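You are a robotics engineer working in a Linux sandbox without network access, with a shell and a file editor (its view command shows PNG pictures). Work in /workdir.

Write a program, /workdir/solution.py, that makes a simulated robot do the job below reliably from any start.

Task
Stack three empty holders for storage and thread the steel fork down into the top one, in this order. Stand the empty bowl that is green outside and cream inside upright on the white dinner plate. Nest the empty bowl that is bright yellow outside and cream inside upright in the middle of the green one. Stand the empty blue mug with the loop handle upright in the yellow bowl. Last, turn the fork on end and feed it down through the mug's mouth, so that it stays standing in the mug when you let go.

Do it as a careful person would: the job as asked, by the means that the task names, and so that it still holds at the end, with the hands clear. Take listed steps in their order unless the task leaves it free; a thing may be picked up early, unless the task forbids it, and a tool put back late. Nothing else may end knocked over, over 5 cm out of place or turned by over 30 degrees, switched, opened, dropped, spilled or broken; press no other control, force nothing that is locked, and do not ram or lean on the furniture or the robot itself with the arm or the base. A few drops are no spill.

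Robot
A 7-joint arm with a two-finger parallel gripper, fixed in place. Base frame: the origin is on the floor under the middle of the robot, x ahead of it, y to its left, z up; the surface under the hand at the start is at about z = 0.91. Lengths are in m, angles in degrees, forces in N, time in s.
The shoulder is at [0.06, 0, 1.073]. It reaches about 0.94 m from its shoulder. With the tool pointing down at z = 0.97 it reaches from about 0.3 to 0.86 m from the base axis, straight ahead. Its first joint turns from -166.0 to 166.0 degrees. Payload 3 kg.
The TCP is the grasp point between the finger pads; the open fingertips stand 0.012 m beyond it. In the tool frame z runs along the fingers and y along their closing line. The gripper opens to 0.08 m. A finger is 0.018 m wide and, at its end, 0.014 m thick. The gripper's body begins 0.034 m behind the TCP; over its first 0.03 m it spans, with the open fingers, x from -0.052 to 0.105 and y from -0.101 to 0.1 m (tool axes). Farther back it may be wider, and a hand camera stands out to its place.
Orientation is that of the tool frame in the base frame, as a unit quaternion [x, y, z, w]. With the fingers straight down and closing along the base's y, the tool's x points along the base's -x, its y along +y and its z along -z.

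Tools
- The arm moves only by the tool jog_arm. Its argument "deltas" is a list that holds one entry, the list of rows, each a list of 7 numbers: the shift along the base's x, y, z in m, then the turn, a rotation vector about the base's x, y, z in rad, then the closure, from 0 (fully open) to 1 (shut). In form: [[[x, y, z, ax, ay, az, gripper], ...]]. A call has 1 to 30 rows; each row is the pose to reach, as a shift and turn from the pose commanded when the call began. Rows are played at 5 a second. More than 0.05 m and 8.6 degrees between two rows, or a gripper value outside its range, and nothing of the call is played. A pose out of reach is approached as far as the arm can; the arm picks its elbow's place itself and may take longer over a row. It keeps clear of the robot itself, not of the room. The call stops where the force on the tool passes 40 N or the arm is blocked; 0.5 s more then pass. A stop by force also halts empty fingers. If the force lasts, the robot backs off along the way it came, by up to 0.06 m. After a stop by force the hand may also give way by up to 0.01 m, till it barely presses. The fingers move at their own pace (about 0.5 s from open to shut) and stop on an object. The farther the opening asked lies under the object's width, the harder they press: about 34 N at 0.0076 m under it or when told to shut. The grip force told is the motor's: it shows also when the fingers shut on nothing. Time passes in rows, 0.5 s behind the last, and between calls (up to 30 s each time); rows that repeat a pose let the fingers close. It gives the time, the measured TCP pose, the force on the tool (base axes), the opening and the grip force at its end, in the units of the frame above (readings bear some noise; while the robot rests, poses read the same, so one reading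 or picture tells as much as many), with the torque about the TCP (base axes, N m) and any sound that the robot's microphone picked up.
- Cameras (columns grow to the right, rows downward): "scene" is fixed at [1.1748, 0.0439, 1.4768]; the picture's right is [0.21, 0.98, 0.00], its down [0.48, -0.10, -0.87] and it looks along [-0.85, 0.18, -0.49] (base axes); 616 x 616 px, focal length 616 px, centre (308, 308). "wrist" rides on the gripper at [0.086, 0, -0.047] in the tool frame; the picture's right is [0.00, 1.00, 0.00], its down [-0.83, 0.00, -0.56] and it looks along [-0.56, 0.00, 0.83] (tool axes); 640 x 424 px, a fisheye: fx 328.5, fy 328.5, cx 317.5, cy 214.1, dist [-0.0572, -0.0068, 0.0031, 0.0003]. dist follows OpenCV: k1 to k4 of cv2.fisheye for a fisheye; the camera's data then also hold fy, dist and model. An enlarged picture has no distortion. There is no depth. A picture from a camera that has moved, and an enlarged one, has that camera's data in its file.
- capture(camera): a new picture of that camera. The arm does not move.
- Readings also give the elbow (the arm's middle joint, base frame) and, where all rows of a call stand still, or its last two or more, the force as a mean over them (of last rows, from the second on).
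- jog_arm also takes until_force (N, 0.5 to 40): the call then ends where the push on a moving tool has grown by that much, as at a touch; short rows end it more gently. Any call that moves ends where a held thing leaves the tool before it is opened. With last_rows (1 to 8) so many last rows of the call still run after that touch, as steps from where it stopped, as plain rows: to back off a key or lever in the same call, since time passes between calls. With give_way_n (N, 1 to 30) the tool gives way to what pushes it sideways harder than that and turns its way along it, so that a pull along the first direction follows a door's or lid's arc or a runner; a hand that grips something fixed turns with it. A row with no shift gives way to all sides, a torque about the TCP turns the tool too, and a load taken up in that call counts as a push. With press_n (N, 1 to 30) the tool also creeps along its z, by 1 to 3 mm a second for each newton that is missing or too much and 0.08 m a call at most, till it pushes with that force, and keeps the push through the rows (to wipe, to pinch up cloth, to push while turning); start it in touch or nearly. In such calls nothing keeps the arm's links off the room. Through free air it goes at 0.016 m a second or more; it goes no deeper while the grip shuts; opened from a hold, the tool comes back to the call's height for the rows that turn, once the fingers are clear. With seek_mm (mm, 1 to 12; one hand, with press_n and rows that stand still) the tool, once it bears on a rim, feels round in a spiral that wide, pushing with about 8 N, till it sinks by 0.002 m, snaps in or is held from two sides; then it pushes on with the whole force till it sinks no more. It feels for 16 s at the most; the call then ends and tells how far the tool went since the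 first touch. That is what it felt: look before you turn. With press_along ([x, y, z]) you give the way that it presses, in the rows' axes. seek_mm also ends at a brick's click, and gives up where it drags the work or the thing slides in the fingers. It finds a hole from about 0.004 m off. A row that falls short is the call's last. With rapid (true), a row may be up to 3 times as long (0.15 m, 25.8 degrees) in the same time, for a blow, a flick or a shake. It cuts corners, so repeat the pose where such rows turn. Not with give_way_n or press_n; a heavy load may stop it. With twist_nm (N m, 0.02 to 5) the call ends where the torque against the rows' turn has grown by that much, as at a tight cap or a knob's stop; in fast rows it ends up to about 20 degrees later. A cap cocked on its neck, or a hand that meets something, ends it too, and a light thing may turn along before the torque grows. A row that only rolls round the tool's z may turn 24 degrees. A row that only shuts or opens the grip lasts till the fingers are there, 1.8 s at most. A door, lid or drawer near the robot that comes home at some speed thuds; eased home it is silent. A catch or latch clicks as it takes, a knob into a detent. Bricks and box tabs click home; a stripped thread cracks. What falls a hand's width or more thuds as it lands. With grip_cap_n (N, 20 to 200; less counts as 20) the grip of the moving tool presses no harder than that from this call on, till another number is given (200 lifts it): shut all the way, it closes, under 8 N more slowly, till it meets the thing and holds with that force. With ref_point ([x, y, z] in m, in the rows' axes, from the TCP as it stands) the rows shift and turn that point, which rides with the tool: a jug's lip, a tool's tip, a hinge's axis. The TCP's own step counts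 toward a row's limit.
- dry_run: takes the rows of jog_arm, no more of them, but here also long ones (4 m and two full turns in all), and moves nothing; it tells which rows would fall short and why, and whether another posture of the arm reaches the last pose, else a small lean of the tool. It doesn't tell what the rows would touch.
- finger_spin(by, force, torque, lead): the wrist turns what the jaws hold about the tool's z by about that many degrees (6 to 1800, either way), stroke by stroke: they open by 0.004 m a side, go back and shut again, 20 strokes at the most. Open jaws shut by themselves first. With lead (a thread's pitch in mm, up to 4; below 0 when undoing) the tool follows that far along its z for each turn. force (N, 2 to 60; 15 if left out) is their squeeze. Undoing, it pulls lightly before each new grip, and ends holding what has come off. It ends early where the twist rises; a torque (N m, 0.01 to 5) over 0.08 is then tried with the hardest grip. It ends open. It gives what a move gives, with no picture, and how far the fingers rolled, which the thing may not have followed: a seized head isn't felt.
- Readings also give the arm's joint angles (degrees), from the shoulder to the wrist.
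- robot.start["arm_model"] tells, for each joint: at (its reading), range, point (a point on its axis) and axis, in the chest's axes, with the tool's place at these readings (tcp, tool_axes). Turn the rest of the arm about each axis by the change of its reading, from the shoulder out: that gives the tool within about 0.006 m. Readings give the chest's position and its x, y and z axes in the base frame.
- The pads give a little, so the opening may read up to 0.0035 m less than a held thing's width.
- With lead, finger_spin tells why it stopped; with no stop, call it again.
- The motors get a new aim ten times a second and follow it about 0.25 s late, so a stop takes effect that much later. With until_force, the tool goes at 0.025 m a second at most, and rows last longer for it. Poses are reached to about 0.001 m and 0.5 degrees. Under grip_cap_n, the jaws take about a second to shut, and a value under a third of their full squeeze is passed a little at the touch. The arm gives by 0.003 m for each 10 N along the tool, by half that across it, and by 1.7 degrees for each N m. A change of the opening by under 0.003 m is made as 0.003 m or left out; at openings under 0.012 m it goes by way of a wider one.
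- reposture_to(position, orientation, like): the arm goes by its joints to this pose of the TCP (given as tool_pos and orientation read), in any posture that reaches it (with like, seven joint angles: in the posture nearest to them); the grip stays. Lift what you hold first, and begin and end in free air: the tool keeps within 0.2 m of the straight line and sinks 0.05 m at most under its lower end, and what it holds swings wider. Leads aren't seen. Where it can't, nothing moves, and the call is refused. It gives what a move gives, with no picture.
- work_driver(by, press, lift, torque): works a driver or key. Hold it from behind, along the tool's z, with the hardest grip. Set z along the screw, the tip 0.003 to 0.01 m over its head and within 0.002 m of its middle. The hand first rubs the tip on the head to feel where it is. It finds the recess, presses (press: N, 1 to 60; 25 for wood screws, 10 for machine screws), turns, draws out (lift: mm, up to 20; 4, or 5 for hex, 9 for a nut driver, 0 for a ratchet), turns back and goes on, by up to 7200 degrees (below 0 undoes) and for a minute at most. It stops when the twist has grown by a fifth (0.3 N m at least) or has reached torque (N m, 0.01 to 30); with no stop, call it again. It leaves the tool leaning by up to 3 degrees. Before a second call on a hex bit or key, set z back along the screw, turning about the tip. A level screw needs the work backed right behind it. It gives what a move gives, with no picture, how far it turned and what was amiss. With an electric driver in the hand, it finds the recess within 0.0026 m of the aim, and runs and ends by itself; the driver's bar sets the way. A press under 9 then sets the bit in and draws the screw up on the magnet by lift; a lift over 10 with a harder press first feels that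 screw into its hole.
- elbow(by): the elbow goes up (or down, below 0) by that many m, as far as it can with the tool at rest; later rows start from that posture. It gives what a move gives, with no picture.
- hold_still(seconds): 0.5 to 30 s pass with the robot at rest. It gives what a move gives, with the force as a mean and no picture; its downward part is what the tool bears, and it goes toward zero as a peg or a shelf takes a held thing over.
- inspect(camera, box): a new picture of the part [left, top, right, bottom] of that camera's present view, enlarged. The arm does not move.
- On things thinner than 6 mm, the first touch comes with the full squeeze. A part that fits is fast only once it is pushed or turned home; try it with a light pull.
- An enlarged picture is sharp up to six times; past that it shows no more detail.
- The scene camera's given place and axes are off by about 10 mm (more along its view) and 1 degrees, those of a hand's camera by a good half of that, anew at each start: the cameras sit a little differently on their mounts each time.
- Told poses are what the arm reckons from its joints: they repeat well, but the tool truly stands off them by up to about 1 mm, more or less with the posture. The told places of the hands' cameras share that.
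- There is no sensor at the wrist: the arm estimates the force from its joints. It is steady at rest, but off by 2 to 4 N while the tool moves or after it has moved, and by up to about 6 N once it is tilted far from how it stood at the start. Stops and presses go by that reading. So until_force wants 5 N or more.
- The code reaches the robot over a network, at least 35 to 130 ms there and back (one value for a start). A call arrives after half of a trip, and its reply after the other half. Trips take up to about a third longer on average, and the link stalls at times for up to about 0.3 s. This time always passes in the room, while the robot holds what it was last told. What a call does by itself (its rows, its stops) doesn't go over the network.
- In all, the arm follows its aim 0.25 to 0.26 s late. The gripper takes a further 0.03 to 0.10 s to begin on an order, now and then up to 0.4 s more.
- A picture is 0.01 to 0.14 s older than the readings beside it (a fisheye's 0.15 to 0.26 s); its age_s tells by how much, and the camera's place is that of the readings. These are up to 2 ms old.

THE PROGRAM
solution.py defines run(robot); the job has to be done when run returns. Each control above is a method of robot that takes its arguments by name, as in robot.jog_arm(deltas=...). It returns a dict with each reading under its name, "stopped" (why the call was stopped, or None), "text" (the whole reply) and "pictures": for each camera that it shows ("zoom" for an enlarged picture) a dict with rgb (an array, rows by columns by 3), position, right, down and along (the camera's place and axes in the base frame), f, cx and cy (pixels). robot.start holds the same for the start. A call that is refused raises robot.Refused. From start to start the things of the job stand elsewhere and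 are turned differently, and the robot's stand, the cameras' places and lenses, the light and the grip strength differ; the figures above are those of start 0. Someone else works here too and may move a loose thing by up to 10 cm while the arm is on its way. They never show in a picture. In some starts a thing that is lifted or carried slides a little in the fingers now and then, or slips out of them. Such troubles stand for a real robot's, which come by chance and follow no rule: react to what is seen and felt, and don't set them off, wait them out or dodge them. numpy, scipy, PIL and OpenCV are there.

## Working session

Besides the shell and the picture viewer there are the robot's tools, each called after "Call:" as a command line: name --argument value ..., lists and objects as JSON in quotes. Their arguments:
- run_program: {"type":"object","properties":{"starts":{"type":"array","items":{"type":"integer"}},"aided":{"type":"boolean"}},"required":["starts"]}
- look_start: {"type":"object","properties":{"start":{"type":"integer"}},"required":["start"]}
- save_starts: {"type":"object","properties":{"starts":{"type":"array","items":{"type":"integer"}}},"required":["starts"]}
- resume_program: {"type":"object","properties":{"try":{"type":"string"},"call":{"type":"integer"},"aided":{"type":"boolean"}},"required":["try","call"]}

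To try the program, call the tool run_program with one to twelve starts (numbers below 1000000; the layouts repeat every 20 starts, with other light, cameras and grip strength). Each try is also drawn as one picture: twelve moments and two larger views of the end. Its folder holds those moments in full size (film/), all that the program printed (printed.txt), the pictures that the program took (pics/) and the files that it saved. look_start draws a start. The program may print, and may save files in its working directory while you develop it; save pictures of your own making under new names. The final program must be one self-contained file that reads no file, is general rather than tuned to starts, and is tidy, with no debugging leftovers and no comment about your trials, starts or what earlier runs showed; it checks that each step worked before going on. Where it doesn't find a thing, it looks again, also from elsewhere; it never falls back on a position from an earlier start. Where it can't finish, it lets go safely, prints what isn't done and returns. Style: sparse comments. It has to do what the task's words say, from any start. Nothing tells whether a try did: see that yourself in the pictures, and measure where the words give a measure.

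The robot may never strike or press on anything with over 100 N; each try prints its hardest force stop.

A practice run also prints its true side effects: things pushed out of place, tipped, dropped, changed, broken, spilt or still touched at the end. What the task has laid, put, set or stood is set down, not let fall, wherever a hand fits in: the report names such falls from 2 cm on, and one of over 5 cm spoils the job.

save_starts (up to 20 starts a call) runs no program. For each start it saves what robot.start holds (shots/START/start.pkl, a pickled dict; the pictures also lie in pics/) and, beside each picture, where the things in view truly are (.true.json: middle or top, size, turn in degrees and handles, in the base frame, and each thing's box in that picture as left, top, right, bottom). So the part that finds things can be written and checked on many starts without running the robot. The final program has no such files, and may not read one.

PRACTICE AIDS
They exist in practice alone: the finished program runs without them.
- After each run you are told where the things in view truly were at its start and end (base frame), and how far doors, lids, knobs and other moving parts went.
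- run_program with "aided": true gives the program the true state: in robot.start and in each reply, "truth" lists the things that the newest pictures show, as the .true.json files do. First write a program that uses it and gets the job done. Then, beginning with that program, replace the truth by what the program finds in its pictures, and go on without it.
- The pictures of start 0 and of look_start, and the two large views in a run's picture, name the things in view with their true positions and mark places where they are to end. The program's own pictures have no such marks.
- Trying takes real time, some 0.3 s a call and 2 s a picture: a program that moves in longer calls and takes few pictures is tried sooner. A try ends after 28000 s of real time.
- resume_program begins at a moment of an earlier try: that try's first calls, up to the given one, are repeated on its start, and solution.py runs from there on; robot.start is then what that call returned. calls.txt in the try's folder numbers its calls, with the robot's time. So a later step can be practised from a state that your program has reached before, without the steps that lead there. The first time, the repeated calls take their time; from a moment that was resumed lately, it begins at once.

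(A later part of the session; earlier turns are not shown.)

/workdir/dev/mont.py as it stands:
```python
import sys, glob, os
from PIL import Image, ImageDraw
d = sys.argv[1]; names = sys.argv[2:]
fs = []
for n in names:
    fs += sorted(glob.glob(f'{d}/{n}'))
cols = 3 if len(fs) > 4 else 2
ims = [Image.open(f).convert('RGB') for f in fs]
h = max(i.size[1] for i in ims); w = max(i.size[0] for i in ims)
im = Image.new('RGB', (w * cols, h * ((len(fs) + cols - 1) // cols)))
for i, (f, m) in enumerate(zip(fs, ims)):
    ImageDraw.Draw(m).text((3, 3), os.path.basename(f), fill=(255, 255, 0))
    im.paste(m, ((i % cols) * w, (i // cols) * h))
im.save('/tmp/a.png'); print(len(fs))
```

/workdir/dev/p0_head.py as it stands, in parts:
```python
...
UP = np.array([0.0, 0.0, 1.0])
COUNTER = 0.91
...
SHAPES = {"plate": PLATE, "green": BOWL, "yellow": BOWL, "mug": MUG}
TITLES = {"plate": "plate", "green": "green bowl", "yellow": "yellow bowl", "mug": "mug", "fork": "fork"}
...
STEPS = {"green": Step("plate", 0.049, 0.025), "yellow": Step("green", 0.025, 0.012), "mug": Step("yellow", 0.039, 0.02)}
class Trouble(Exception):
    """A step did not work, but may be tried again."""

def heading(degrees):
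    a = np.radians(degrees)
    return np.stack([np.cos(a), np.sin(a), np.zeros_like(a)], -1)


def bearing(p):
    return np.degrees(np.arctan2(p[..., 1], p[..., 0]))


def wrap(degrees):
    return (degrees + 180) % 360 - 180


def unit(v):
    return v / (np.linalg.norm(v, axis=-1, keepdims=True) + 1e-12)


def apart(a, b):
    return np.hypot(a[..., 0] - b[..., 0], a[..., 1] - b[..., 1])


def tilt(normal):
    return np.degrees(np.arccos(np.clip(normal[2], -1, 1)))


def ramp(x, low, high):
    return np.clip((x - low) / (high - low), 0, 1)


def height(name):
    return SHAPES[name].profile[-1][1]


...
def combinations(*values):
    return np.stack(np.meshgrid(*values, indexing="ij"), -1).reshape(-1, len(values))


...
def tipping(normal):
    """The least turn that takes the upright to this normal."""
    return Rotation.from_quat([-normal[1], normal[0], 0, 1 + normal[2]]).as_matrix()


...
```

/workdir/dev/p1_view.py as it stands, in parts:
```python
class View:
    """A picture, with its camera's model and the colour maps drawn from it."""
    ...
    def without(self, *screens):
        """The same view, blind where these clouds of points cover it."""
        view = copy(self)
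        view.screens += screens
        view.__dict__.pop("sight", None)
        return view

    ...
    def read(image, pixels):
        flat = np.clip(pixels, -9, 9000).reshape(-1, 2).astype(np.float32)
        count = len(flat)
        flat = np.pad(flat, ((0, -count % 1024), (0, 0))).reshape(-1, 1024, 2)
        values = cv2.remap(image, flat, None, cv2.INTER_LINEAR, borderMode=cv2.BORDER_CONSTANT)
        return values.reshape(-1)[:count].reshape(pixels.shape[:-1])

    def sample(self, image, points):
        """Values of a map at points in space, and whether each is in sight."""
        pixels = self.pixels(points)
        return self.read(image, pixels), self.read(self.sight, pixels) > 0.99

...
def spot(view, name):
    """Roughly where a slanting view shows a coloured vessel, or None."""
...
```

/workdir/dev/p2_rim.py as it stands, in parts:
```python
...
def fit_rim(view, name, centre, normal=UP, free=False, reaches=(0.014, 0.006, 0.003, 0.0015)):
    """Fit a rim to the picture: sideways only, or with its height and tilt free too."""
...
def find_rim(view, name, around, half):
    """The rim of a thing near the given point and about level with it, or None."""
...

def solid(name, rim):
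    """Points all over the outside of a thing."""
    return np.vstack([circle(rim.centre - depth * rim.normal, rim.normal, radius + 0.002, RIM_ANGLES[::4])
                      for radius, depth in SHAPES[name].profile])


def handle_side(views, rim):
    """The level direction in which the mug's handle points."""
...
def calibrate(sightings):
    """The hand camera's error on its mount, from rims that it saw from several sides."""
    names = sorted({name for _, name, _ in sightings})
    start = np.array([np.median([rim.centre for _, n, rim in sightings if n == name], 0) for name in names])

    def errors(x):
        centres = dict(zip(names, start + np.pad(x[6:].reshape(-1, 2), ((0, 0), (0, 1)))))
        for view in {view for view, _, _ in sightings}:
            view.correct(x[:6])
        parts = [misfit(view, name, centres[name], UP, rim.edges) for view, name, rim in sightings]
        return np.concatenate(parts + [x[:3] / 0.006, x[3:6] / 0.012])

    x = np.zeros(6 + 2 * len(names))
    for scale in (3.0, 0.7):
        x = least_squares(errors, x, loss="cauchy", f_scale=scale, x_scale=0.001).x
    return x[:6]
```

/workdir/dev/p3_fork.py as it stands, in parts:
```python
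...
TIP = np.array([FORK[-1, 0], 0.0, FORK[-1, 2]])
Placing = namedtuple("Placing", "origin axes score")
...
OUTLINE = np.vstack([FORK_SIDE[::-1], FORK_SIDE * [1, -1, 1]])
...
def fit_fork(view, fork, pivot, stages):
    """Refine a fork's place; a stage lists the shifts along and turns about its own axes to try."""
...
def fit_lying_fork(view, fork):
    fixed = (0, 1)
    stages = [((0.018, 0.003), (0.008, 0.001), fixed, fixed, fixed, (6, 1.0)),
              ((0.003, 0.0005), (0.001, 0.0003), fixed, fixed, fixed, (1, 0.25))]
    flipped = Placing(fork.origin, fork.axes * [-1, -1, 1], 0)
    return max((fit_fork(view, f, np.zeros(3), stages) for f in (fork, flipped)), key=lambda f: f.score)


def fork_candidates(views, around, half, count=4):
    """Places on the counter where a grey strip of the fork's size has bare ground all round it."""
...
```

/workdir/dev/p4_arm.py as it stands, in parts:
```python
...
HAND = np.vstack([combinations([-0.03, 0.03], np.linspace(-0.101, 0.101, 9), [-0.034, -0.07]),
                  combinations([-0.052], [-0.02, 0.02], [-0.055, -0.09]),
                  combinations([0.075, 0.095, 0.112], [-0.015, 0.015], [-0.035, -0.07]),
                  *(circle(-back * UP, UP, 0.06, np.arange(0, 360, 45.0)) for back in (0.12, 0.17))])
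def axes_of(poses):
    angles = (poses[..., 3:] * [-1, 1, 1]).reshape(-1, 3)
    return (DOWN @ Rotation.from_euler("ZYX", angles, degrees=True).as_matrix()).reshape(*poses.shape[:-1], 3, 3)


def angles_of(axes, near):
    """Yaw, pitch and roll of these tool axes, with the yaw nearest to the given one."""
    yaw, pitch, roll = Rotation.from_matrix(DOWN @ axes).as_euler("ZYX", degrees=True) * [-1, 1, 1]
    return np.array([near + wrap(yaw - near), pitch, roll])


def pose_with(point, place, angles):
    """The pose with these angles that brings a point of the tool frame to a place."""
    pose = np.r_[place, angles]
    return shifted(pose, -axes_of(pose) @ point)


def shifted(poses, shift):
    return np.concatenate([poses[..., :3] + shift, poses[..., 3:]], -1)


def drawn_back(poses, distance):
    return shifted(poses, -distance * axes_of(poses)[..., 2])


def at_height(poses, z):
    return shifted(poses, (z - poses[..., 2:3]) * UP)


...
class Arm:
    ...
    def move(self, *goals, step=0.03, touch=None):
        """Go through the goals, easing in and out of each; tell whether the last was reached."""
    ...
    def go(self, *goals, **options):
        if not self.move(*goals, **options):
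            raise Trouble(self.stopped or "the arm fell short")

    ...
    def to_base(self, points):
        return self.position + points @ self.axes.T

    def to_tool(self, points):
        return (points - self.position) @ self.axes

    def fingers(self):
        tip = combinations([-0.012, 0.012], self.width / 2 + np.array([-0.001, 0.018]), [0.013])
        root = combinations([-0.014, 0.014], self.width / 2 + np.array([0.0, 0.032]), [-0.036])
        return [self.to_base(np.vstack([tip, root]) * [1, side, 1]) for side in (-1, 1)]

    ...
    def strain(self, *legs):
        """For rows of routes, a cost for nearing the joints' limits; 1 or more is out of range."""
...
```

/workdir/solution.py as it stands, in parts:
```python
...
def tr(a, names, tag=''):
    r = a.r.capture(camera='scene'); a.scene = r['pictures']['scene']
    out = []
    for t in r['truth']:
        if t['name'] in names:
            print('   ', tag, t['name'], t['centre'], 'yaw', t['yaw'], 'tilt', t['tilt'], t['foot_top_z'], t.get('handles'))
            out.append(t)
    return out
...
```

```bash
cd /workdir && cat > dev/p5_job.py <<'E'
SAFE = 1.09  # a hand at this height passes over the dishes
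CARRY = 1.04  # and so does the foot of a carried thing at this one
EYE, GAZE = np.array([0.086, 0.0, -0.047]), np.array([-0.44, 0.0, 0.9])
YAWS = np.arange(-105, 196, 15.0)
AJAR, SHUT = 0.55, 1.0
MUG_DEPTH = 0.087
FORK_LEAN = 20.0

# Grips on the fork: camera towards the tines (1) or the handle (-1), pitch, roll, place along it
STANDING_GRIPS = np.array([(1, 30, 0, -0.058), (1, 25, 0, -0.064)])
FETCHING_GRIPS = np.vstack([combinations([1, -1], [0, 15, 28], [0], [-0.05, -0.025, 0]),
                            combinations([1, -1], [0, 15], [-11, 11], [-0.005])])


def raised(poses):
    """The poses themselves if they are high enough to travel to, else ones over them within easy reach."""
    radius = np.hypot(poses[..., :1], poses[..., 1:2])
    high = np.concatenate([poses[..., :2] * np.minimum(0.7 / radius, 1), poses[..., 2:]], -1)
    return np.where(poses[..., 2:3] < SAFE - 0.002, at_height(high, SAFE), poses)


def carried(poses, points=HAND):
    return poses[..., None, :3] + points @ np.swapaxes(axes_of(poses), -1, -2)


def rim_grasp(name, rim, yaw, side):
    shape, tipped = SHAPES[name], tipping(rim.normal)
    axes = tipped @ axes_of(np.array([0, 0, 0, yaw, 0, side * shape.lean]))
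    place = rim.centre + side * shape.wall * tipped @ heading(yaw + 90) + shape.bite * axes[:, 2]
    return np.r_[place, angles_of(axes, yaw)]


def levelled(hold, centre, yaw):
    """The pose that holds a rim level at this centre."""
    x, y, z = hold.normal
    return pose_with(hold.centre, centre, [yaw, *np.degrees([np.arcsin(x), np.arctan2(-y, -z)])])


def fork_grasp(fork, grip):
    """The pose at which the open fingers straddle the fork and touch the counter."""
    side, pitch, roll, along = grip
    place = fork.origin + along * fork.axes[:, 0]
    middle = bearing(place) + 45
    pose = np.r_[place, middle + wrap(bearing(-side * fork.axes[:, 0]) - middle), pitch, roll]
    tips = combinations([-0.009, 0.009], [-0.027, 0.027], [0.012]) @ axes_of(pose).T
    return at_height(pose, COUNTER - tips[:, 2].min())


class Job:
    def __init__(self, robot):
        self.robot, self.arm = robot, Arm(robot)
        self.mount, self.views = np.zeros(6), []
        self.rims, self.handle, self.fork = {}, heading(0), None
        self.vacated, self.done = [], []
        self.held = self.hold = self.taken_at = None

    # Looking

    def look(self):
        picture = self.robot.capture(camera="wrist")["pictures"]["wrist"]
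        return View(picture, self.mount, self.arm.fingers())

    def travel(self, pose, step=0.03):
        arm = self.arm
        route = [raised(arm.pose)] if arm.pose[2] < SAFE - 0.005 else []
        arm.go(*route, raised(pose), step=step)
        if pose[2] < SAFE - 0.002:
            arm.go(pose, touch=10)

    def peer(self, aim, distance, yaw, pitch=0.0):
        """Look at a place from the nearest convenient stand to the given one."""
        options = combinations(bearing(aim) + YAWS, [pitch, 0, -15])
        poses = np.array([pose_with(EYE + distance * GAZE, aim, [*option, 0]) for option in options])
        poses[:, 2] = np.maximum(poses[:, 2], SAFE)
        cost = 3 * self.arm.strain(poses) + np.abs(options - [yaw, pitch]).sum(1) / 120 + self.crowding(carried(poses))
        self.travel(poses[cost.argmin()])
        return self.look()

    def sweep(self, low, high):
        """Views of the counter between two bearings, out from the near side and back from the far one."""
        bearings = np.linspace(high, low, int((high - low) / 40) + 2)
        stands = [(b, 35 * (-1) ** (k + 1), 0) for k, b in enumerate(bearings)] + [(b, 165, 15) for b in bearings[::-1]]
        return [self.peer(0.62 * heading(b) + COUNTER * UP, 0.45, b + turn, pitch) for b, turn, pitch in stands]

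    def survey(self):
        scene = View(self.robot.start["pictures"]["scene"])
        spots = [place for name in STEPS if (place := spot(scene, name)) is not None]
        spread = bearing(np.array(spots)) if len(spots) == len(STEPS) else np.array([-40, 70])
        views = self.sweep(spread.min() - 5, spread.max() + 15)
        for _ in range(2):
            sightings = [(view, name, rim) for view in views for name in SHAPES
                         if (rim := find_rim(view, name, *middle_of(view, name)))]
            if sightings:
                self.mount = calibrate(sightings)
        for name in SHAPES:
            rims = [rim for _, seen, rim in sightings if seen == name]
            if rims:
                self.rims[name] = max(rims, key=lambda rim: sum(
                    other.support * (apart(other.centre, rim.centre) < 0.02) for other in rims) + rim.support)
        if "mug" in self.rims:
            self.handle = handle_side(views, self.rims["mug"])
        self.views = [view.without(*(self.body(name) for name in self.rims)) for view in views]
        self.fork = likeliest_fork(self.views)

    def body(self, name):
        rim = self.rims[name]
        points = solid(name, rim)
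        if name == "mug":
            loop = combinations([0.04, 0.08], [-0.01, 0.01], [-0.075, -0.012])
            points = np.vstack([points, rim.centre + loop @ [self.handle, np.cross(UP, self.handle), rim.normal]])
        return points

    def levels(self, name):
        """The heights at which a thing's rim may be, the likeliest first."""
        heights = [COUNTER + height(name)]
        if name in STEPS:
            heights += [heights[0] + 0.015, self.stacked(name)]
        last = self.rims[name].centre[2] if name in self.rims else heights[0]
        return sorted(heights, key=lambda z: abs(z - last))

    def stacked(self, name):
        return self.stacked(STEPS[name].onto) + STEPS[name].rise if name in STEPS else COUNTER + height(name)

    def notice(self, view, name, around, half):
        """Find a vessel or the plate in a view, and remember where it is."""
        for z in self.levels(name):
            rim = find_rim(view, name, np.r_[around[:2], z], half)
            if rim:
                self.rims[name] = rim
                return True
        return False

    def seek(self, name):
        """Look for a vessel or the plate where it last was, then from other sides, then everywhere."""
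        if name in self.rims:
            aim = self.rims[name].centre
            for distance, turn in ((0.26, 0), (0.36, 80), (0.36, -80)):
                view = self.peer(aim, distance, self.arm.pose[3] + turn, 10)
                if self.notice(view, name, aim, 0.6 * distance):
                    return view
        for view in self.sweep(-70, 100):
            if self.notice(view, name, *middle_of(view, name)):
                return view
        raise Lost(f"the {TITLES[name]} can't be found standing upright")

    def seek_fork(self):
        for attempt in range(5):
            if self.fork is None or attempt == 3:
                self.fork = likeliest_fork(self.sweep(-70, 100)) or self.fork
            if self.fork is not None:
                turn = (0, 80, -80)[attempt % 3]
                view = self.peer(self.fork.origin, 0.3 + 0.03 * (attempt % 3), self.arm.pose[3] + turn, 20)
                if fork := find_fork(view, self.fork.origin, 0.2):
                    self.fork = fork
                    return
        raise Lost("the fork can't be found on the counter")

    # Room

    def crowding(self, points, *ignored):
        """For clouds of points, a cost for coming near the things of the job or any other clutter."""
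        posts = [(rim.centre, SHAPES[name].profile[0][0]) for name, rim in self.rims.items() if name not in ignored]
        if "mug" in self.rims and "mug" not in ignored:
            posts.append((self.rims["mug"].centre + 0.055 * self.handle - 0.012 * UP, 0.023))
        risk = np.zeros(points.shape[:-1])
        for top, radius in posts:
            gap = np.maximum(apart(points, top) - radius, points[..., 2] - top[2])
            risk = np.maximum(risk, 2 * ramp(gap, 0.025, -0.005) ** 2)
        marks, looks = 0, 0.4
        for view in self.views:
            clutter, seen = view.sample(view.clutter, points - 0.01 * UP)
            marks, looks = marks + clutter * seen, looks + seen
        risk += ramp(marks / looks, 0.45, 0.8) * ramp(points[..., 2], SAFE, SAFE - 0.04)
        return risk.max(-1) + 0.1 * risk.sum(-1)

    def easiest(self, poses, hovers, extra):
        """The index of the pose that is best reached by way of its hover, and that pose's cost."""
        swing = np.abs(poses[:, 3] - self.arm.pose[3]) / 900
        cost = self.arm.strain(raised(hovers), hovers, poses) + swing + extra
        return cost.argmin(), cost.min()

    # Bowls and mug

    def stands(self, name):
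        rim, step = self.rims[name], STEPS[name]
        return (step.onto in self.rims and apart(rim.centre, self.rims[step.onto].centre) < step.slack
                and abs(rim.centre[2] - self.stacked(name)) < 0.012 and tilt(rim.normal) < 9)

    def pick(self, name):
        arm, rim = self.arm, self.rims[name]
        options = combinations(bearing(rim.centre) + YAWS, [-1, 1])
        poses = np.array([rim_grasp(name, rim, *option) for option in options])
        extra = self.crowding(carried(poses), name)
        if name == "mug":
            extra += 3 * ramp(unit(poses[:, :3] - rim.centre) @ self.handle, 0.2, 0.7)
        k, _ = self.easiest(poses, at_height(poses, max(SAFE, rim.centre[2] + 0.1)), extra)
        arm.closure = AJAR
        self.travel(at_height(poses[k], max(SAFE, rim.centre[2] + 0.1)))
        for gap in (0.04, 0.0):
            seen = find_rim(self.look(), name, self.rims[name].centre, 0.02)
            if not seen:
                raise Trouble(f"the {TITLES[name]} is no longer where it was")
            self.rims[name] = seen
            grasp = rim_grasp(name, seen, *options[k])
            arm.go(*([] if gap else [drawn_back(grasp, 0.03)]), drawn_back(grasp, gap), touch=9)
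        self.close_on(name, 0.0015, 0.012)
        rim = self.rims[name]
        self.hold = rim._replace(centre=arm.to_tool(rim.centre), normal=rim.normal @ arm.axes)
        self.vacated.append(np.r_[rim.centre[:2], COUNTER])

    def close_on(self, name, thinnest, thickest):
        self.arm.grip(SHUT)
        if not thinnest < self.arm.width < thickest:
            raise Trouble(f"the fingers missed the {TITLES[name]}")
        self.held, self.taken_at = name, self.arm.pose

    def follow(self, handle):
        """Move what is known of the held vessel along with the hand."""
        arm = self.arm
        self.rims[self.held] = self.hold._replace(centre=arm.to_base(self.hold.centre), normal=arm.axes @ self.hold.normal)
        if self.held == "mug":
            self.handle = heading(arm.pose[3] + handle)

    def check_hold(self, view):
        """See how the vessel sits in the fingers now."""
        arm, name = self.arm, self.held
        if arm.width < 0.0015:
            raise Trouble(f"the {TITLES[name]} slipped out")
        best = None
        for swing, droop in ((0, 0), (8, 0), (-8, 0), (0, 7), (0, -7), (18, 0), (-18, 0)):
            turned = arm.axes @ Rotation.from_rotvec([droop, swing, 0], degrees=True).as_matrix()
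            rim = fit_rim(view, name, arm.position + turned @ self.hold.centre, turned @ self.hold.normal, free=True)
            if rim and (best is None or rim.support > best.support):
                best = rim
            if best and best.support > 0.7:
                break
        if best and best.support > 0.45:
            self.hold = best._replace(centre=arm.to_tool(best.centre), normal=best.normal @ arm.axes)

    def place(self, name):
        arm, onto = self.arm, STEPS[name].onto
        handle = bearing(self.handle) - arm.pose[3]

        def seated(yaw):
            # The mug's handle would rest on the bowl's rim, so the mug stands a little to one side.
            aside = -0.005 * heading(yaw + handle) if name == "mug" else 0
            return levelled(self.hold, np.r_[self.rims[onto].centre[:2], self.stacked(name)] + aside, yaw)

        high = max(CARRY + height(name) + arm.pose[2] - self.rims[name].centre[2], SAFE)
        arm.go(at_height(arm.pose, high), step=0.015)
        yaws = bearing(self.rims[onto].centre) + YAWS
        poses = np.array([seated(yaw) for yaw in yaws])
        yaw = yaws[self.easiest(poses, at_height(poses, high), self.crowding(carried(poses), name, onto))[0]]
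        for _ in range(4):
            arm.go(at_height(seated(yaw), high), step=0.02)
            if self.aim(onto, handle, 0.14) > 0.02:
                continue
            arm.go(at_height(seated(yaw), high))
            if arm.move(shifted(seated(yaw), 0.03 * UP), touch=7) and self.aim(onto, handle, 0.02) < 0.01:
                arm.go(shifted(seated(yaw), 0.025 * UP), touch=7)
                arm.move(shifted(seated(yaw), -0.012 * UP), step=0.003, touch=6)
                self.follow(handle)
                if arm.stopped and arm.width > 0.0015 and abs(arm.pose[2] - seated(yaw)[2]) < 0.009:
                    return self.let_go()
            arm.go(at_height(arm.pose, high), step=0.015)
        raise Trouble(f"the {TITLES[name]} would not seat")

    def aim(self, onto, handle, half):
        """Look at the held vessel and at what it goes onto; tell how far that has moved."""
        view, before = self.look(), self.rims[onto].centre
        self.check_hold(view)
        self.follow(handle)
        rim = find_rim(view.without(self.body(self.held)), onto, before, half)
        if not rim:
            return np.inf
        self.rims[onto] = rim
        return apart(rim.centre, before)

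    def let_go(self):
        arm = self.arm
        self.held = None
        if arm.closure > 0.75:
            arm.grip(0.75)
        if arm.pose[2] < SAFE + 0.05:
            arm.move(drawn_back(arm.pose, 0.04), step=0.015)
        if arm.pose[2] < SAFE:
            arm.move(at_height(arm.pose, min(SAFE, arm.pose[2] + 0.05)))

    def put_back(self):
        """Set down whatever is still held where it came from, and clear the hand."""
        arm = self.arm
        if self.held and arm.width > 0.0015:
            above = shifted(self.taken_at, 0.03 * UP)
            top = max(arm.pose[2], SAFE) + 0.03
            if arm.move(at_height(arm.pose, top), at_height(raised(above), top), step=0.02):
                arm.move(above, touch=6) and arm.move(shifted(self.taken_at, -0.01 * UP), step=0.003, touch=6)
        self.let_go()

    # Fork

    def plan_fork(self, grips):
        poses = np.array([fork_grasp(self.fork, grip) for grip in grips])
        hovers = shifted(poses, 0.07 * UP)
        k, cost = self.easiest(poses, hovers, self.crowding(carried(poses)) + np.abs(grips[:, 2]) / 40)
        return grips[k], cost

    def pick_fork(self, grip):
        arm = self.arm
        arm.closure = 0.6
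        self.travel(shifted(fork_grasp(self.fork, grip), 0.07 * UP))
        fork = fit_lying_fork(self.look(), self.fork)
        if fork.score < 0.55 or fork.axes[:, 0] @ self.fork.axes[:, 0] < 0.9:
            raise Trouble("the fork is no longer where it was")
        self.fork, grasp = fork, fork_grasp(fork, grip)
        arm.go(shifted(grasp, 0.03 * UP), shifted(grasp, 0.008 * UP), touch=9)
        arm.move(shifted(grasp, -0.008 * UP), step=0.002, touch=6)
        arm.go(shifted(arm.pose, 0.001 * UP))
        self.close_on("fork", 0.002, 0.014)
        origin = arm.to_tool(fork.origin)
        self.hold = Placing(origin * [1, 0, 1], arm.axes.T @ fork.axes, fork.score)
        arm.go(shifted(arm.pose, 0.07 * UP), step=0.015)

    def fetch_fork(self):
        """Lay the fork where the hand can take it the right way round."""
        arm, (grip, _) = self.arm, self.plan_fork(FETCHING_GRIPS)
        self.pick_fork(grip)
        ends = self.vacated + [self.fork.origin]
        places = [(a + b) / 2 for i, a in enumerate(ends) for b in ends[i:]]
        turns = Rotation.from_rotvec(np.arange(0, 360, 20)[:, None] * UP, degrees=True).as_matrix()
        forks = [Placing(place, turn, 0) for place in places for turn in turns]
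        poses, later = (np.array([fork_grasp(fork, g) for fork in forks]) for g in (grip, STANDING_GRIPS[0]))
        lying = np.array([fork.origin + OUTLINE[::6] @ fork.axes.T + 0.02 * UP for fork in forks])
        extra = (self.crowding(lying) + self.crowding(carried(poses)) + self.crowding(carried(later))
                 + arm.strain(raised(later), later) + apart(poses, arm.pose))
        k, _ = self.easiest(poses, shifted(poses, 0.07 * UP), extra)
        self.fork = forks[k]
        self.travel(shifted(poses[k], 0.012 * UP), step=0.02)
        arm.move(shifted(poses[k], -0.008 * UP), step=0.002, touch=5)
        self.let_go()

    def check_fork(self):
        """See how the fork sits in the fingers now."""
        arm, fixed = self.arm, (0, 1)
        if arm.width < 0.002:
            raise Trouble("the fork slipped out")
        fork = Placing(arm.to_base(self.hold.origin), arm.axes @ self.hold.axes, 0)
        stages = [((0.02, 0.002), (0.002, 0.001), fixed, fixed, (30, 2), (2, 1)),
                  ((0.002, 0.0005), (0.001, 0.0005), (0.002, 0.001), fixed, (2, 0.5), (1, 0.5))]
        fork = fit_fork(self.look(), fork, (arm.position - fork.origin) @ fork.axes * [1, 0, 0] + 0.005 * UP, stages)
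        if fork.score > 0.5:
            self.hold = Placing(arm.to_tool(fork.origin), arm.axes.T @ fork.axes, fork.score)

    def fork_pose(self, yaw, depth):
        """The pose that has the fork on end, leaning away from the hand, with its tip this deep in the mug."""
        mug, along = self.rims["mug"], self.hold.axes[:, 0]
        tip = mug.centre - depth * mug.normal - np.interp(depth, [0, MUG_DEPTH], [0.01, 0.02]) * heading(yaw)
        pitch = np.degrees(np.arctan2(along[2], along[0])) - 90 + FORK_LEAN
        return pose_with(self.hold.origin + self.hold.axes @ TIP, tip, [yaw, pitch, 0])

    def stand_fork(self):
        arm = self.arm
        self.check_fork()
        yaws = bearing(self.rims["mug"].centre) + YAWS
        poses, hovers = (np.array([self.fork_pose(yaw, depth) for yaw in yaws]) for depth in (MUG_DEPTH, -0.025))
        extra = self.crowding(carried(poses)) + 0.15 * (1 - heading(yaws) @ self.handle)
        yaw = yaws[self.easiest(poses, hovers, extra)[0]]
        over = self.fork_pose(yaw, -0.025)
        arm.go(raised(arm.pose), at_height(raised(arm.pose), over[2]), step=0.02)
        arm.go(over, step=0.02)
        self.check_fork()
        arm.go(self.fork_pose(yaw, -0.015))
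        arm.go(self.fork_pose(yaw, 0), self.fork_pose(yaw, MUG_DEPTH - 0.015), touch=6)
        arm.move(self.fork_pose(yaw, MUG_DEPTH + 0.012), step=0.002, touch=5)
        self.held = None
        arm.grip(0.75)
        arm.move(drawn_back(arm.pose, 0.08), step=0.015)

    # The job

    def stack(self, name):
        for _ in range(6):
            view = self.seek(name)
            if name == "mug":
                self.handle = handle_side([view], self.rims[name])
            if self.stands(name):
                return self.done.append(name)
            try:
                self.pick(name)
                self.place(name)
            except Trouble as trouble:
                print(f"Trying again: {trouble}")
                self.put_back()
        raise Lost(f"the {TITLES[name]} could not be set in place")

    def thread(self):
        for _ in range(6):
            self.seek_fork()
            try:
                grip, cost = self.plan_fork(STANDING_GRIPS)
                if cost > 0.9:
                    self.fetch_fork()
                    continue
                self.pick_fork(grip)
                self.stand_fork()
                self.peer(self.rims["mug"].centre + 0.03 * UP, 0.28, self.arm.pose[3], 10)
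                return self.done.append("fork")
            except Trouble as trouble:
                print(f"Trying again: {trouble}")
                self.put_back()
        raise Lost("the fork could not be stood in the mug")


def run(robot):
    job = Job(robot)
    try:
        job.survey()
        if "plate" not in job.rims:
            job.seek("plate")
        for name in STEPS:
            job.stack(name)
        job.thread()
    except (Lost, Trouble, robot.Refused) as reason:
        job.put_back()
        left = [TITLES[name] for name in (*STEPS, "fork") if name not in job.done]
        print(f"Not done: {', '.join(left)} ({reason})")
E
python - <<'E'
s = open('/workdir/dev/p0_head.py').read()
s = s.replace('''def heading(''', '''class Lost(Exception):
    """The job can't be finished."""


def heading(''', 1)
open('/workdir/dev/p0_head.py', 'w').write(s)
s = open('/workdir/dev/p2_rim.py').read()
s = s.replace('''def solid(''', '''def middle_of(view, name):
    """Where to search a whole view for a thing that stands on the counter, and how widely."""
    return np.r_[(view.position + 0.35 * view.axes[:, 2])[:2], COUNTER + height(name)], 0.4


def solid(''', 1)
open('/workdir/dev/p2_rim.py', 'w').write(s)
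s = open('/workdir/dev/p3_fork.py').read()
s += '''def find_fork(view, around, half):
    fits = [fit_lying_fork(view, fork) for fork in fork_candidates([view], around, half)]
    return max((fork for fork in fits if fork.score > 0.58), key=lambda fork: fork.score, default=None)


def likeliest_fork(views):
    def worth(fork):
        nearest = sorted(views, key=lambda view: np.linalg.norm(view.position - fork.origin))
        fits = [fit_lying_fork(view, fork).score for view in nearest[:3]]
        return max(fits) + 0.3 * fork.score

    return max(fork_candidates(views, np.zeros(3), 0.9, count=10), key=worth, default=None)


'''
open('/workdir/dev/p3_fork.py', 'w').write(s)
E
cat > dev/dbg.py <<'E'


# ---------------------------------------------------------------- development only
import pickle as _pk, time as _tm, traceback as _tb
_LOG = []; _T = {}; _J = []
def _truth(reply):
    T = reply.get('truth')
    if not T: return
    for t in T:
        if 'centre' not in t: continue
        n = {'dinner plate': 'plate'}.get(t['name'], t['name'])
        if n == 'cereal bowl':
            if 'green' not in _T: n = 'green'
            elif 'yellow' not in _T: n = 'yellow'
            else:
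                both = [u for u in T if u['name'] == 'cereal bowl']
                if len(both) == 2: n = 'green' if t is both[0] else 'yellow'
                else: n = min(('green', 'yellow'), key=lambda k: np.linalg.norm(np.array(_T[k]['centre']) - t['centre']))
        _T[n] = t
def _rim(n):
    t = _T[n]; c = np.array(t['centre'], float)
    if n == 'mug': c -= 0.0187 * heading(t['yaw'])
    if n != 'fork': c[2] += height(n) / 2
    return c
class _Robot:
    def __init__(s, r):
        s.r = r; s.start = r.start; s.Refused = r.Refused; s.t = 0; s.n = 0; _truth(r.start)
    def __getattr__(s, name):
        def call(**kw):
            o = getattr(s.r, name)(**kw); s.t = o.get('t', s.t); s.n += 1
            if name == 'capture':
                old = {k: np.array(v['centre']) for k, v in _T.items()}; _truth(o); j = _J[0]
                for k in old:
                    d = np.array(_T[k]['centre']) - old[k]
                    if np.linalg.norm(d) > 0.004 and k != j.held: print(f'      ~ {k} moved {np.round(d, 3)} tilt {_T[k]["tilt"]}')
                pic = dict(list(o['pictures'].values())[0])
                _LOG.append(dict(n=s.n, pic=pic, truth=dict(_T), pose=j.arm.pose, w=j.arm.width, held=j.held, hold=None if j.hold is None else tuple(j.hold[:2]), mount=j.mount,
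                                 rims={k: (v.centre, v.normal) for k, v in j.rims.items()}, handle=j.handle, by=[f.name for f in _tb.extract_stack()[-6:-1]]))
            if o.get('stopped'): print(f'      ! call {s.n} stop {o["stopped"][:60]} at {o["tool_pos"]} F {o["contact_force"]} w {o["gripper_width"]}')
            return o
        return call
def _state(j, names):
    out = ''
    for n in names:
        if n == 'fork':
            f = j.fork
            if j.held == 'fork': f = Placing(j.arm.to_base(j.hold.origin), j.arm.axes @ j.hold.axes, j.hold.score)
            if f is None: out += ' fork None'; continue
            out += f' fork sc {f.score:.2f}'
            if j.held == 'fork': out += f' hold {np.round(j.hold.origin * 1000)} ang {np.degrees(np.arctan2(j.hold.axes[2, 0], j.hold.axes[0, 0])):.1f}'
            if n in _T:
                p = f.origin + OUTLINE @ f.axes.T
                out += f' e {np.round(((p.min(0) + p.max(0)) / 2 - _T[n]["centre"]) * 1000)} yaw {wrap(bearing(f.axes[:, 0]) - _T[n]["yaw"]):.0f} tilt {tilt(f.axes[:, 2]):.0f}/{_T[n]["tilt"]}'
        elif n in j.rims:
            r = j.rims[n]; out += f' {n} sup {r.support:.2f} n {len(r.edges.angles)} tilt {tilt(r.normal):.0f}'
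            if n in _T:
                out += f'/{_T[n]["tilt"]} e {np.round((r.centre - _rim(n)) * 1000)}'
                if n == 'mug': out += f' h {wrap(bearing(j.handle) - _T[n]["yaw"]):.0f}'
        else: out += f' {n} None'
        out += ' |'
    return out
def _trace(name, names):
    f = getattr(Job, name)
    def g(j, *a, **k):
        try: o = f(j, *a, **k)
        except Exception as e:
            print(f'{j.robot.n:3d} {j.robot.t:6.1f} {name} raised {e!r}'); raise
        shown = o if isinstance(o, (float, tuple, bool)) else ''
        print(f'{j.robot.n:3d} {j.robot.t:6.1f} {name} {shown} w {j.arm.width} yaw {j.arm.pose[3] - bearing(j.arm.pose):.0f}', _state(j, names(j, *a))); return o
    setattr(Job, name, g)
_trace('survey', lambda j: ['plate', 'green', 'yellow', 'mug', 'fork'])
for _n in ('seek', 'pick', 'place'): _trace(_n, lambda j, n, *a: [n])
_trace('aim', lambda j, o, *a: [j.held, o])
for _n in ('seek_fork', 'pick_fork', 'fetch_fork', 'check_fork', 'stand_fork'): _trace(_n, lambda j, *a: ['fork'])
for _n in ('plan_fork', 'put_back'): _trace(_n, lambda j, *a: [])
_init = Job.__init__
def _i(j, r): _J.append(j); _init(j, r)
Job.__init__ = _i
_run = run
def run(robot):
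    try: _run(_Robot(robot))
    finally:
        _pk.dump(_LOG, open('log.pkl', 'wb')); print('cpu', round(_tm.process_time()))
E
cat > dev/build.sh <<'E'
#!/bin/sh
cd /workdir/dev
cat p0_head.py p1_view.py p2_rim.py p3_fork.py p4_arm.py p5_job.py > ../solution.py
[ "$1" = final ] || cat dbg.py >> ../solution.py
python -c "compile(open('../solution.py').read(), 's', 'exec')" && wc -l ../solution.py
E
chmod +x dev/build.sh; dev/build.sh; df -h /workdir | tail -1; du -sh runs
```

```text
1142 ../solution.py
/dev/vda        252G  1.8G   80G   3% /
217M	runs
```

Call:
run_program --starts '[0]' --aided true

```text
start 0: the program ran to its end; ended at 486 s after 224 calls; force stops 0; side effects: none; picture: runs/012_start0/film.png
truly, at the start (base frame, m): cereal bowl middle [0.386, 0.482, 0.944], turned 161.0 degrees; dinner plate middle [0.528, 0.252, 0.922], turned -45.0 degrees; cereal bowl middle [0.686, 0.12, 0.944], turned -45.0 degrees; mug middle [0.203, 0.384, 0.957], turned 134.0 degrees; fork middle [0.191, 0.536, 0.921], turned -137.0 degrees
truly, at the end (base frame, m): cereal bowl middle [0.516, 0.246, 0.95], turned 138.0 degrees; dinner plate middle [0.528, 0.253, 0.922], turned -45.0 degrees; cereal bowl middle [0.686, 0.12, 0.944], turned -45.0 degrees; mug middle [0.203, 0.384, 0.957], turned 134.0 degrees; fork middle [0.191, 0.536, 0.921], turned -137.0 degrees; ramekin middle [0.817, 0.216, 0.939], turned -45.0 degrees
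6, 0.5, -3.4] w 0.0112
136  310.2 place  w 0.0203 yaw 107  green sup 0.59 n 46 tilt 1/3 e [  3.  -5. -35.] |
      ~ green moved [ 0.003 -0.004 -0.039] tilt 0
138  312.0 seek  w 0.0203 yaw 104  green sup 1.00 n 120 tilt 1/0 e [  3.  -3. -15.] |
145  329.4 pick  w 0.0115 yaw -41  green sup 0.55 n 58 tilt 0/0 e [ -4.   5. -15.] |
148  333.6 aim 0.007960083366575253 w 0.0115 yaw -24  green sup 0.55 n 58 tilt 0/1 e [ -2.   2. -16.] | plate sup 0.88 n 60 tilt 0/0 e [ -1.   3. -15.] |
151  339.9 aim 0.001827385943177817 w 0.0115 yaw -24  green sup 0.54 n 44 tilt 7/1 e [-9. -2. -5.] | plate sup 0.90 n 43 tilt 0/0 e [ -2.   3. -15.] |
      ! call 153 stop stopped in row 12: the force on the tool changed by as much  at [0.5274, 0.187, 0.969] F [-0.4, -0.7, -1.6] w 0.0115
156  349.3 place  w 0.0206 yaw -23  green sup 0.54 n 44 tilt 1/1 e [ -3.   1. -48.] |
      ~ green moved [ 0.001  0.003 -0.046] tilt 0
186  412.2 seek  w 0.0206 yaw 166  green sup 0.95 n 114 tilt 1/0 e [  1.  -2. -17.] |
193  430.9 pick  w 0.0112 yaw 124  green sup 0.59 n 62 tilt 0/0 e [  7.   1. -15.] |
196  435.4 aim 0.007329709876960029 w 0.0112 yaw 108  green sup 0.46 n 39 tilt 5/1 e [ 3. -8. -9.] | plate sup 0.86 n 57 tilt 0/0 e [  5.   1. -15.] |
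199  442.2 aim 0.0035394164471819318 w 0.0112 yaw 107  green sup 0.61 n 48 tilt 3/4 e [ -1. -10.  -4.] | plate sup 0.83 n 40 tilt 0/0 e [  7.  -2. -15.] |
      ! call 201 stop stopped in row 12: the force on the tool changed by as much  at [0.4838, 0.2135, 0.9663] F [-1.0, 0.6, -3.1] w 0.0112
204  451.1 place  w 0.0199 yaw 107  green sup 0.61 n 48 tilt 0/4 e [  3. -11. -40.] |
      ~ green moved [ 0.006 -0.003 -0.039] tilt 0
206  453.3 seek  w 0.0199 yaw 105  green sup 0.99 n 119 tilt 1/0 e [  3.  -4. -15.] |
212  464.9 pick  w 0.0115 yaw 107  green sup 0.66 n 69 tilt 0/0 e [  7.  -1. -15.] |
215  469.1 aim 0.0040414534497494 w 0.0115 yaw 124  green sup 0.51 n 43 tilt 5/1 e [  8.  -2. -10.] | plate sup 1.00 n 73 tilt 2/0 e [  4.   2. -14.] |
218  475.8 aim 0.0024705185582749923 w 0.0115 yaw 123  green sup 0.70 n 43 tilt 10/4 e [15.  2.  0.] | plate sup 0.79 n 38 tilt 0/0 e [  6.  -0. -14.] |
      ! call 220 stop stopped in row 11: the force on the tool changed by as much  at [0.4773, 0.1933, 0.9822] F [-1.6, -0.2, -2.0] w 0.0112
223  484.4 place  w 0.0203 yaw 123  green sup 0.70 n 43 tilt 1/4 e [  7.  -2. -36.] |
224  485.8 put_back  w 0.0203 yaw 123 
Not done: green bowl, yellow bowl, mug, fork (the green bowl could not be set in place)
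cpu 50
```

```bash
cd /workdir && head -c 1500 runs/012_start0/printed.txt; ls runs/012_start0 runs/012_start0/pics | head -30; python dev/mont.py runs/012_start0/pics '00*wrist.png' '01[0-4]*wrist.png'
```

```text
 13   28.2 survey  w 0.0801 yaw 165  plate sup 1.00 n 120 tilt 1/0 e [ 1.  0. -9.] | green sup 0.80 n 96 tilt 2/0 e [  5.  -2. -21.] | yellow sup 0.73 n 88 tilt 1/0 e [  2.  -1. -14.] | mug sup 1.00 n 120 tilt 2/0 e [  5.  -1. -19.] h 2 | fork sc 0.58 e [  95. -741.   -0.] yaw 177 tilt 0/0 |
 43  116.7 seek  w 0.0801 yaw 165  green sup 0.90 n 108 tilt 1/0 e [  1.   1. -20.] |
 49  132.9 pick  w 0.0109 yaw 123  green sup 0.57 n 60 tilt 0/0 e [  5.   4. -15.] |
 52  139.1 aim 0.004651061929388768 w 0.0109 yaw 107  green sup 0.50 n 44 tilt 4/2 e [  6.  -5. -12.] | plate sup 1.00 n 66 tilt 2/0 e [  6.   1. -15.] |
 55  145.5 aim 0.0013445372541518496 w 0.0109 yaw 106  green sup 0.79 n 48 tilt 9/2 e [ 9. -7.  1.] | plate sup 0.85 n 41 tilt 0/0 e [  7.   1. -15.] |
      ! call 57 stop stopped in row 10: the force on the tool changed by as much  at [0.4692, 0.2138, 0.9776] F [-1.4, 0.3, -2.0] w 0.0109
 60  154.3 place  w 0.0199 yaw 106  green sup 0.79 n 48 tilt 1/2 e [  5.  -6. -36.] |
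      ~ green moved [-0.005 -0.005 -0.041] tilt 0
 62  156.4 seek  w 0.0199 yaw 104  green sup 0.99 n 119 tilt 1/0 e [  3.  -3. -14.] |
 69  174.0 pick  w 0.0115 yaw -41  green sup 0.50 n 53 tilt 0/0 e [ -5.   5. -14.] |
 72  178.2 aim 0.008564880902272799 w 0.0115 yaw -23  green sup 0.50 n 53 tilt 0/1 e [ -0.   1. -14.] | plate sup 0.89 n 62 tilt 0/0 e [ -1.   3. -15.] |
 75  184.5 aim 0.0013450408112806694 w 0.0115 yaw -24  green sup 0.56 n 44 tilt 7/1 e [-9. -3. -4.] | plate sup 0.83 n 40 tilt 0/0runs/012_start0:
calls.txt
film
film.png
log.pkl
pics
printed.txt
solution.py

runs/012_start0/pics:
000_scene.json
000_scene.png
000_wrist.json
000_wrist.png
002_wrist.json
002_wrist.png
005_wrist.json
005_wrist.png
007_wrist.json
007_wrist.png
011_wrist.json
011_wrist.png
014_wrist.json
014_wrist.png
016_wrist.json
016_wrist.png
019_wrist.json
019_wrist.png
021_wrist.json
021_wrist.png
6
```

View /tmp/a.png

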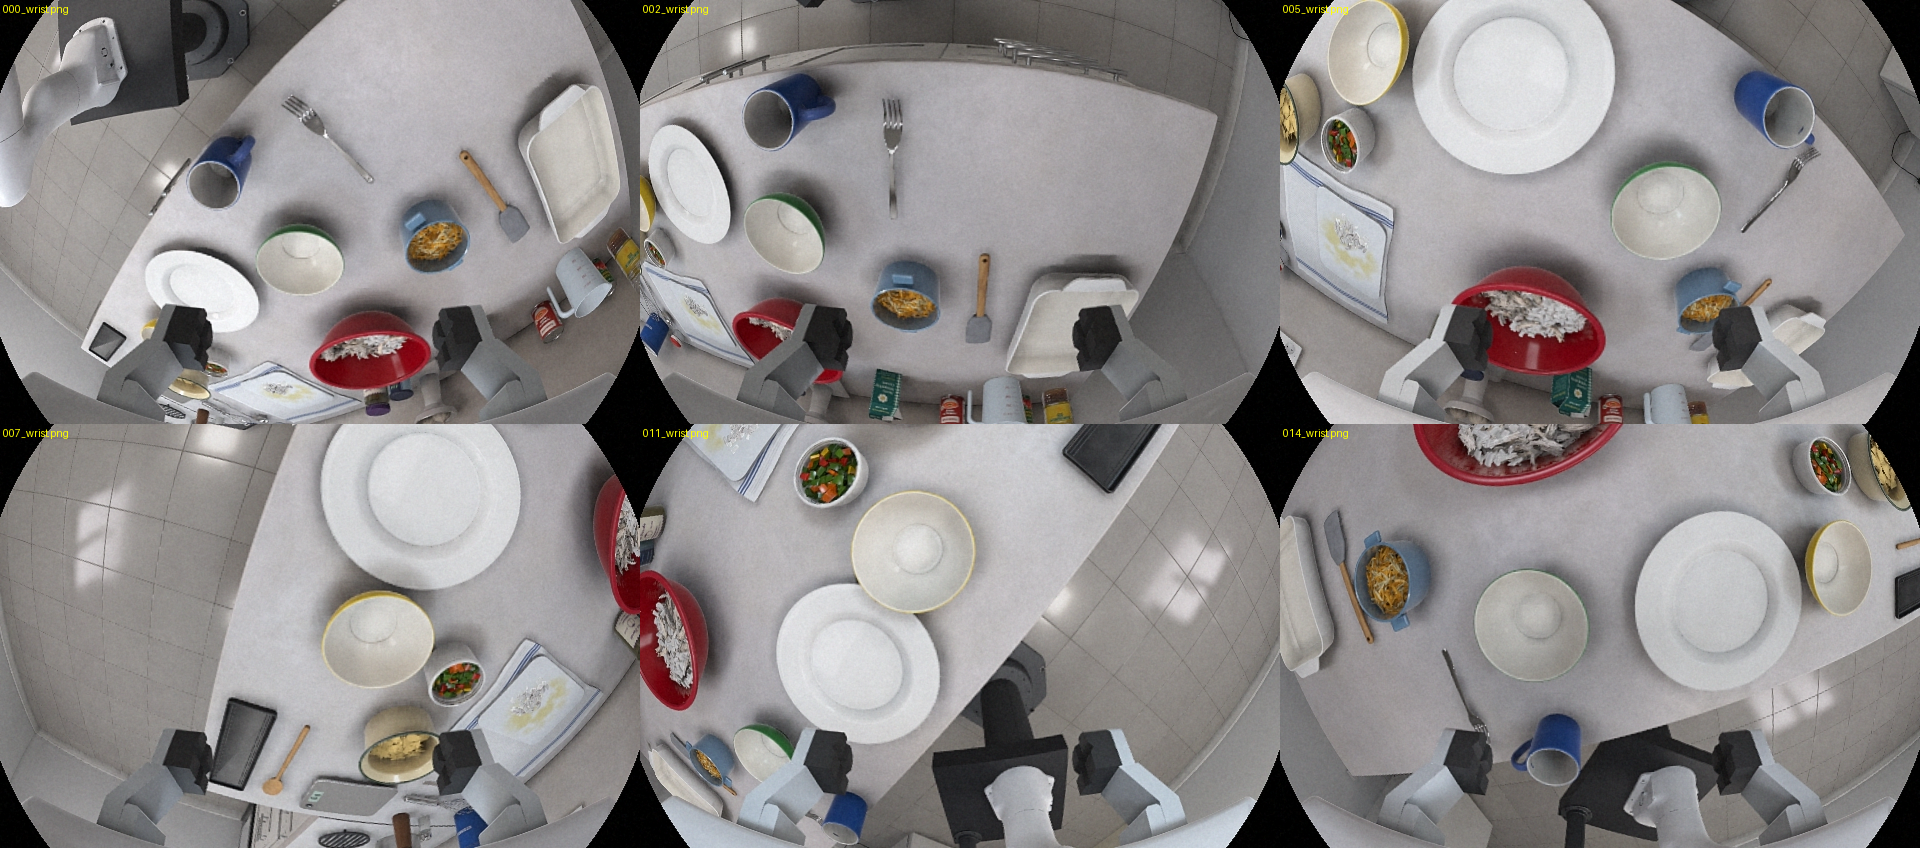

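```bash
cd /workdir && python - <<'E'
s = open('dev/p2_rim.py').read()
s = s.replace("""    start = np.array([np.median([rim.centre for _, n, rim in sightings if n == name], 0) for name in names])
""", """    start = np.array([np.median([rim.centre for _, n, rim in sightings if n == name], 0) for name in names])
    start[:, 2] = [COUNTER + height(name) for name in names]
""")
open('dev/p2_rim.py', 'w').write(s)
s = open('dev/p5_job.py').read()
s = s.replace("""        views = self.sweep(spread.min() - 5, spread.max() + 15)
""", """        self.take_stock(self.sweep(spread.min() - 5, spread.max() + 15))

    def take_stock(self, views):
""")
open('dev/p5_job.py', 'w').write(s)
E
dev/build.sh; cat >> solution.py <<'E'
def _run(robot):
    job = Job(robot); job.take_stock = lambda v: None
    Job.survey.__closure__ and None
    scene = View(robot.start["pictures"]["scene"])
    spread = bearing(np.array([spot(scene, name) for name in STEPS]))
    job.sweep(spread.min() - 5, spread.max() + 15)
E
```

```text
1145 ../solution.py
```

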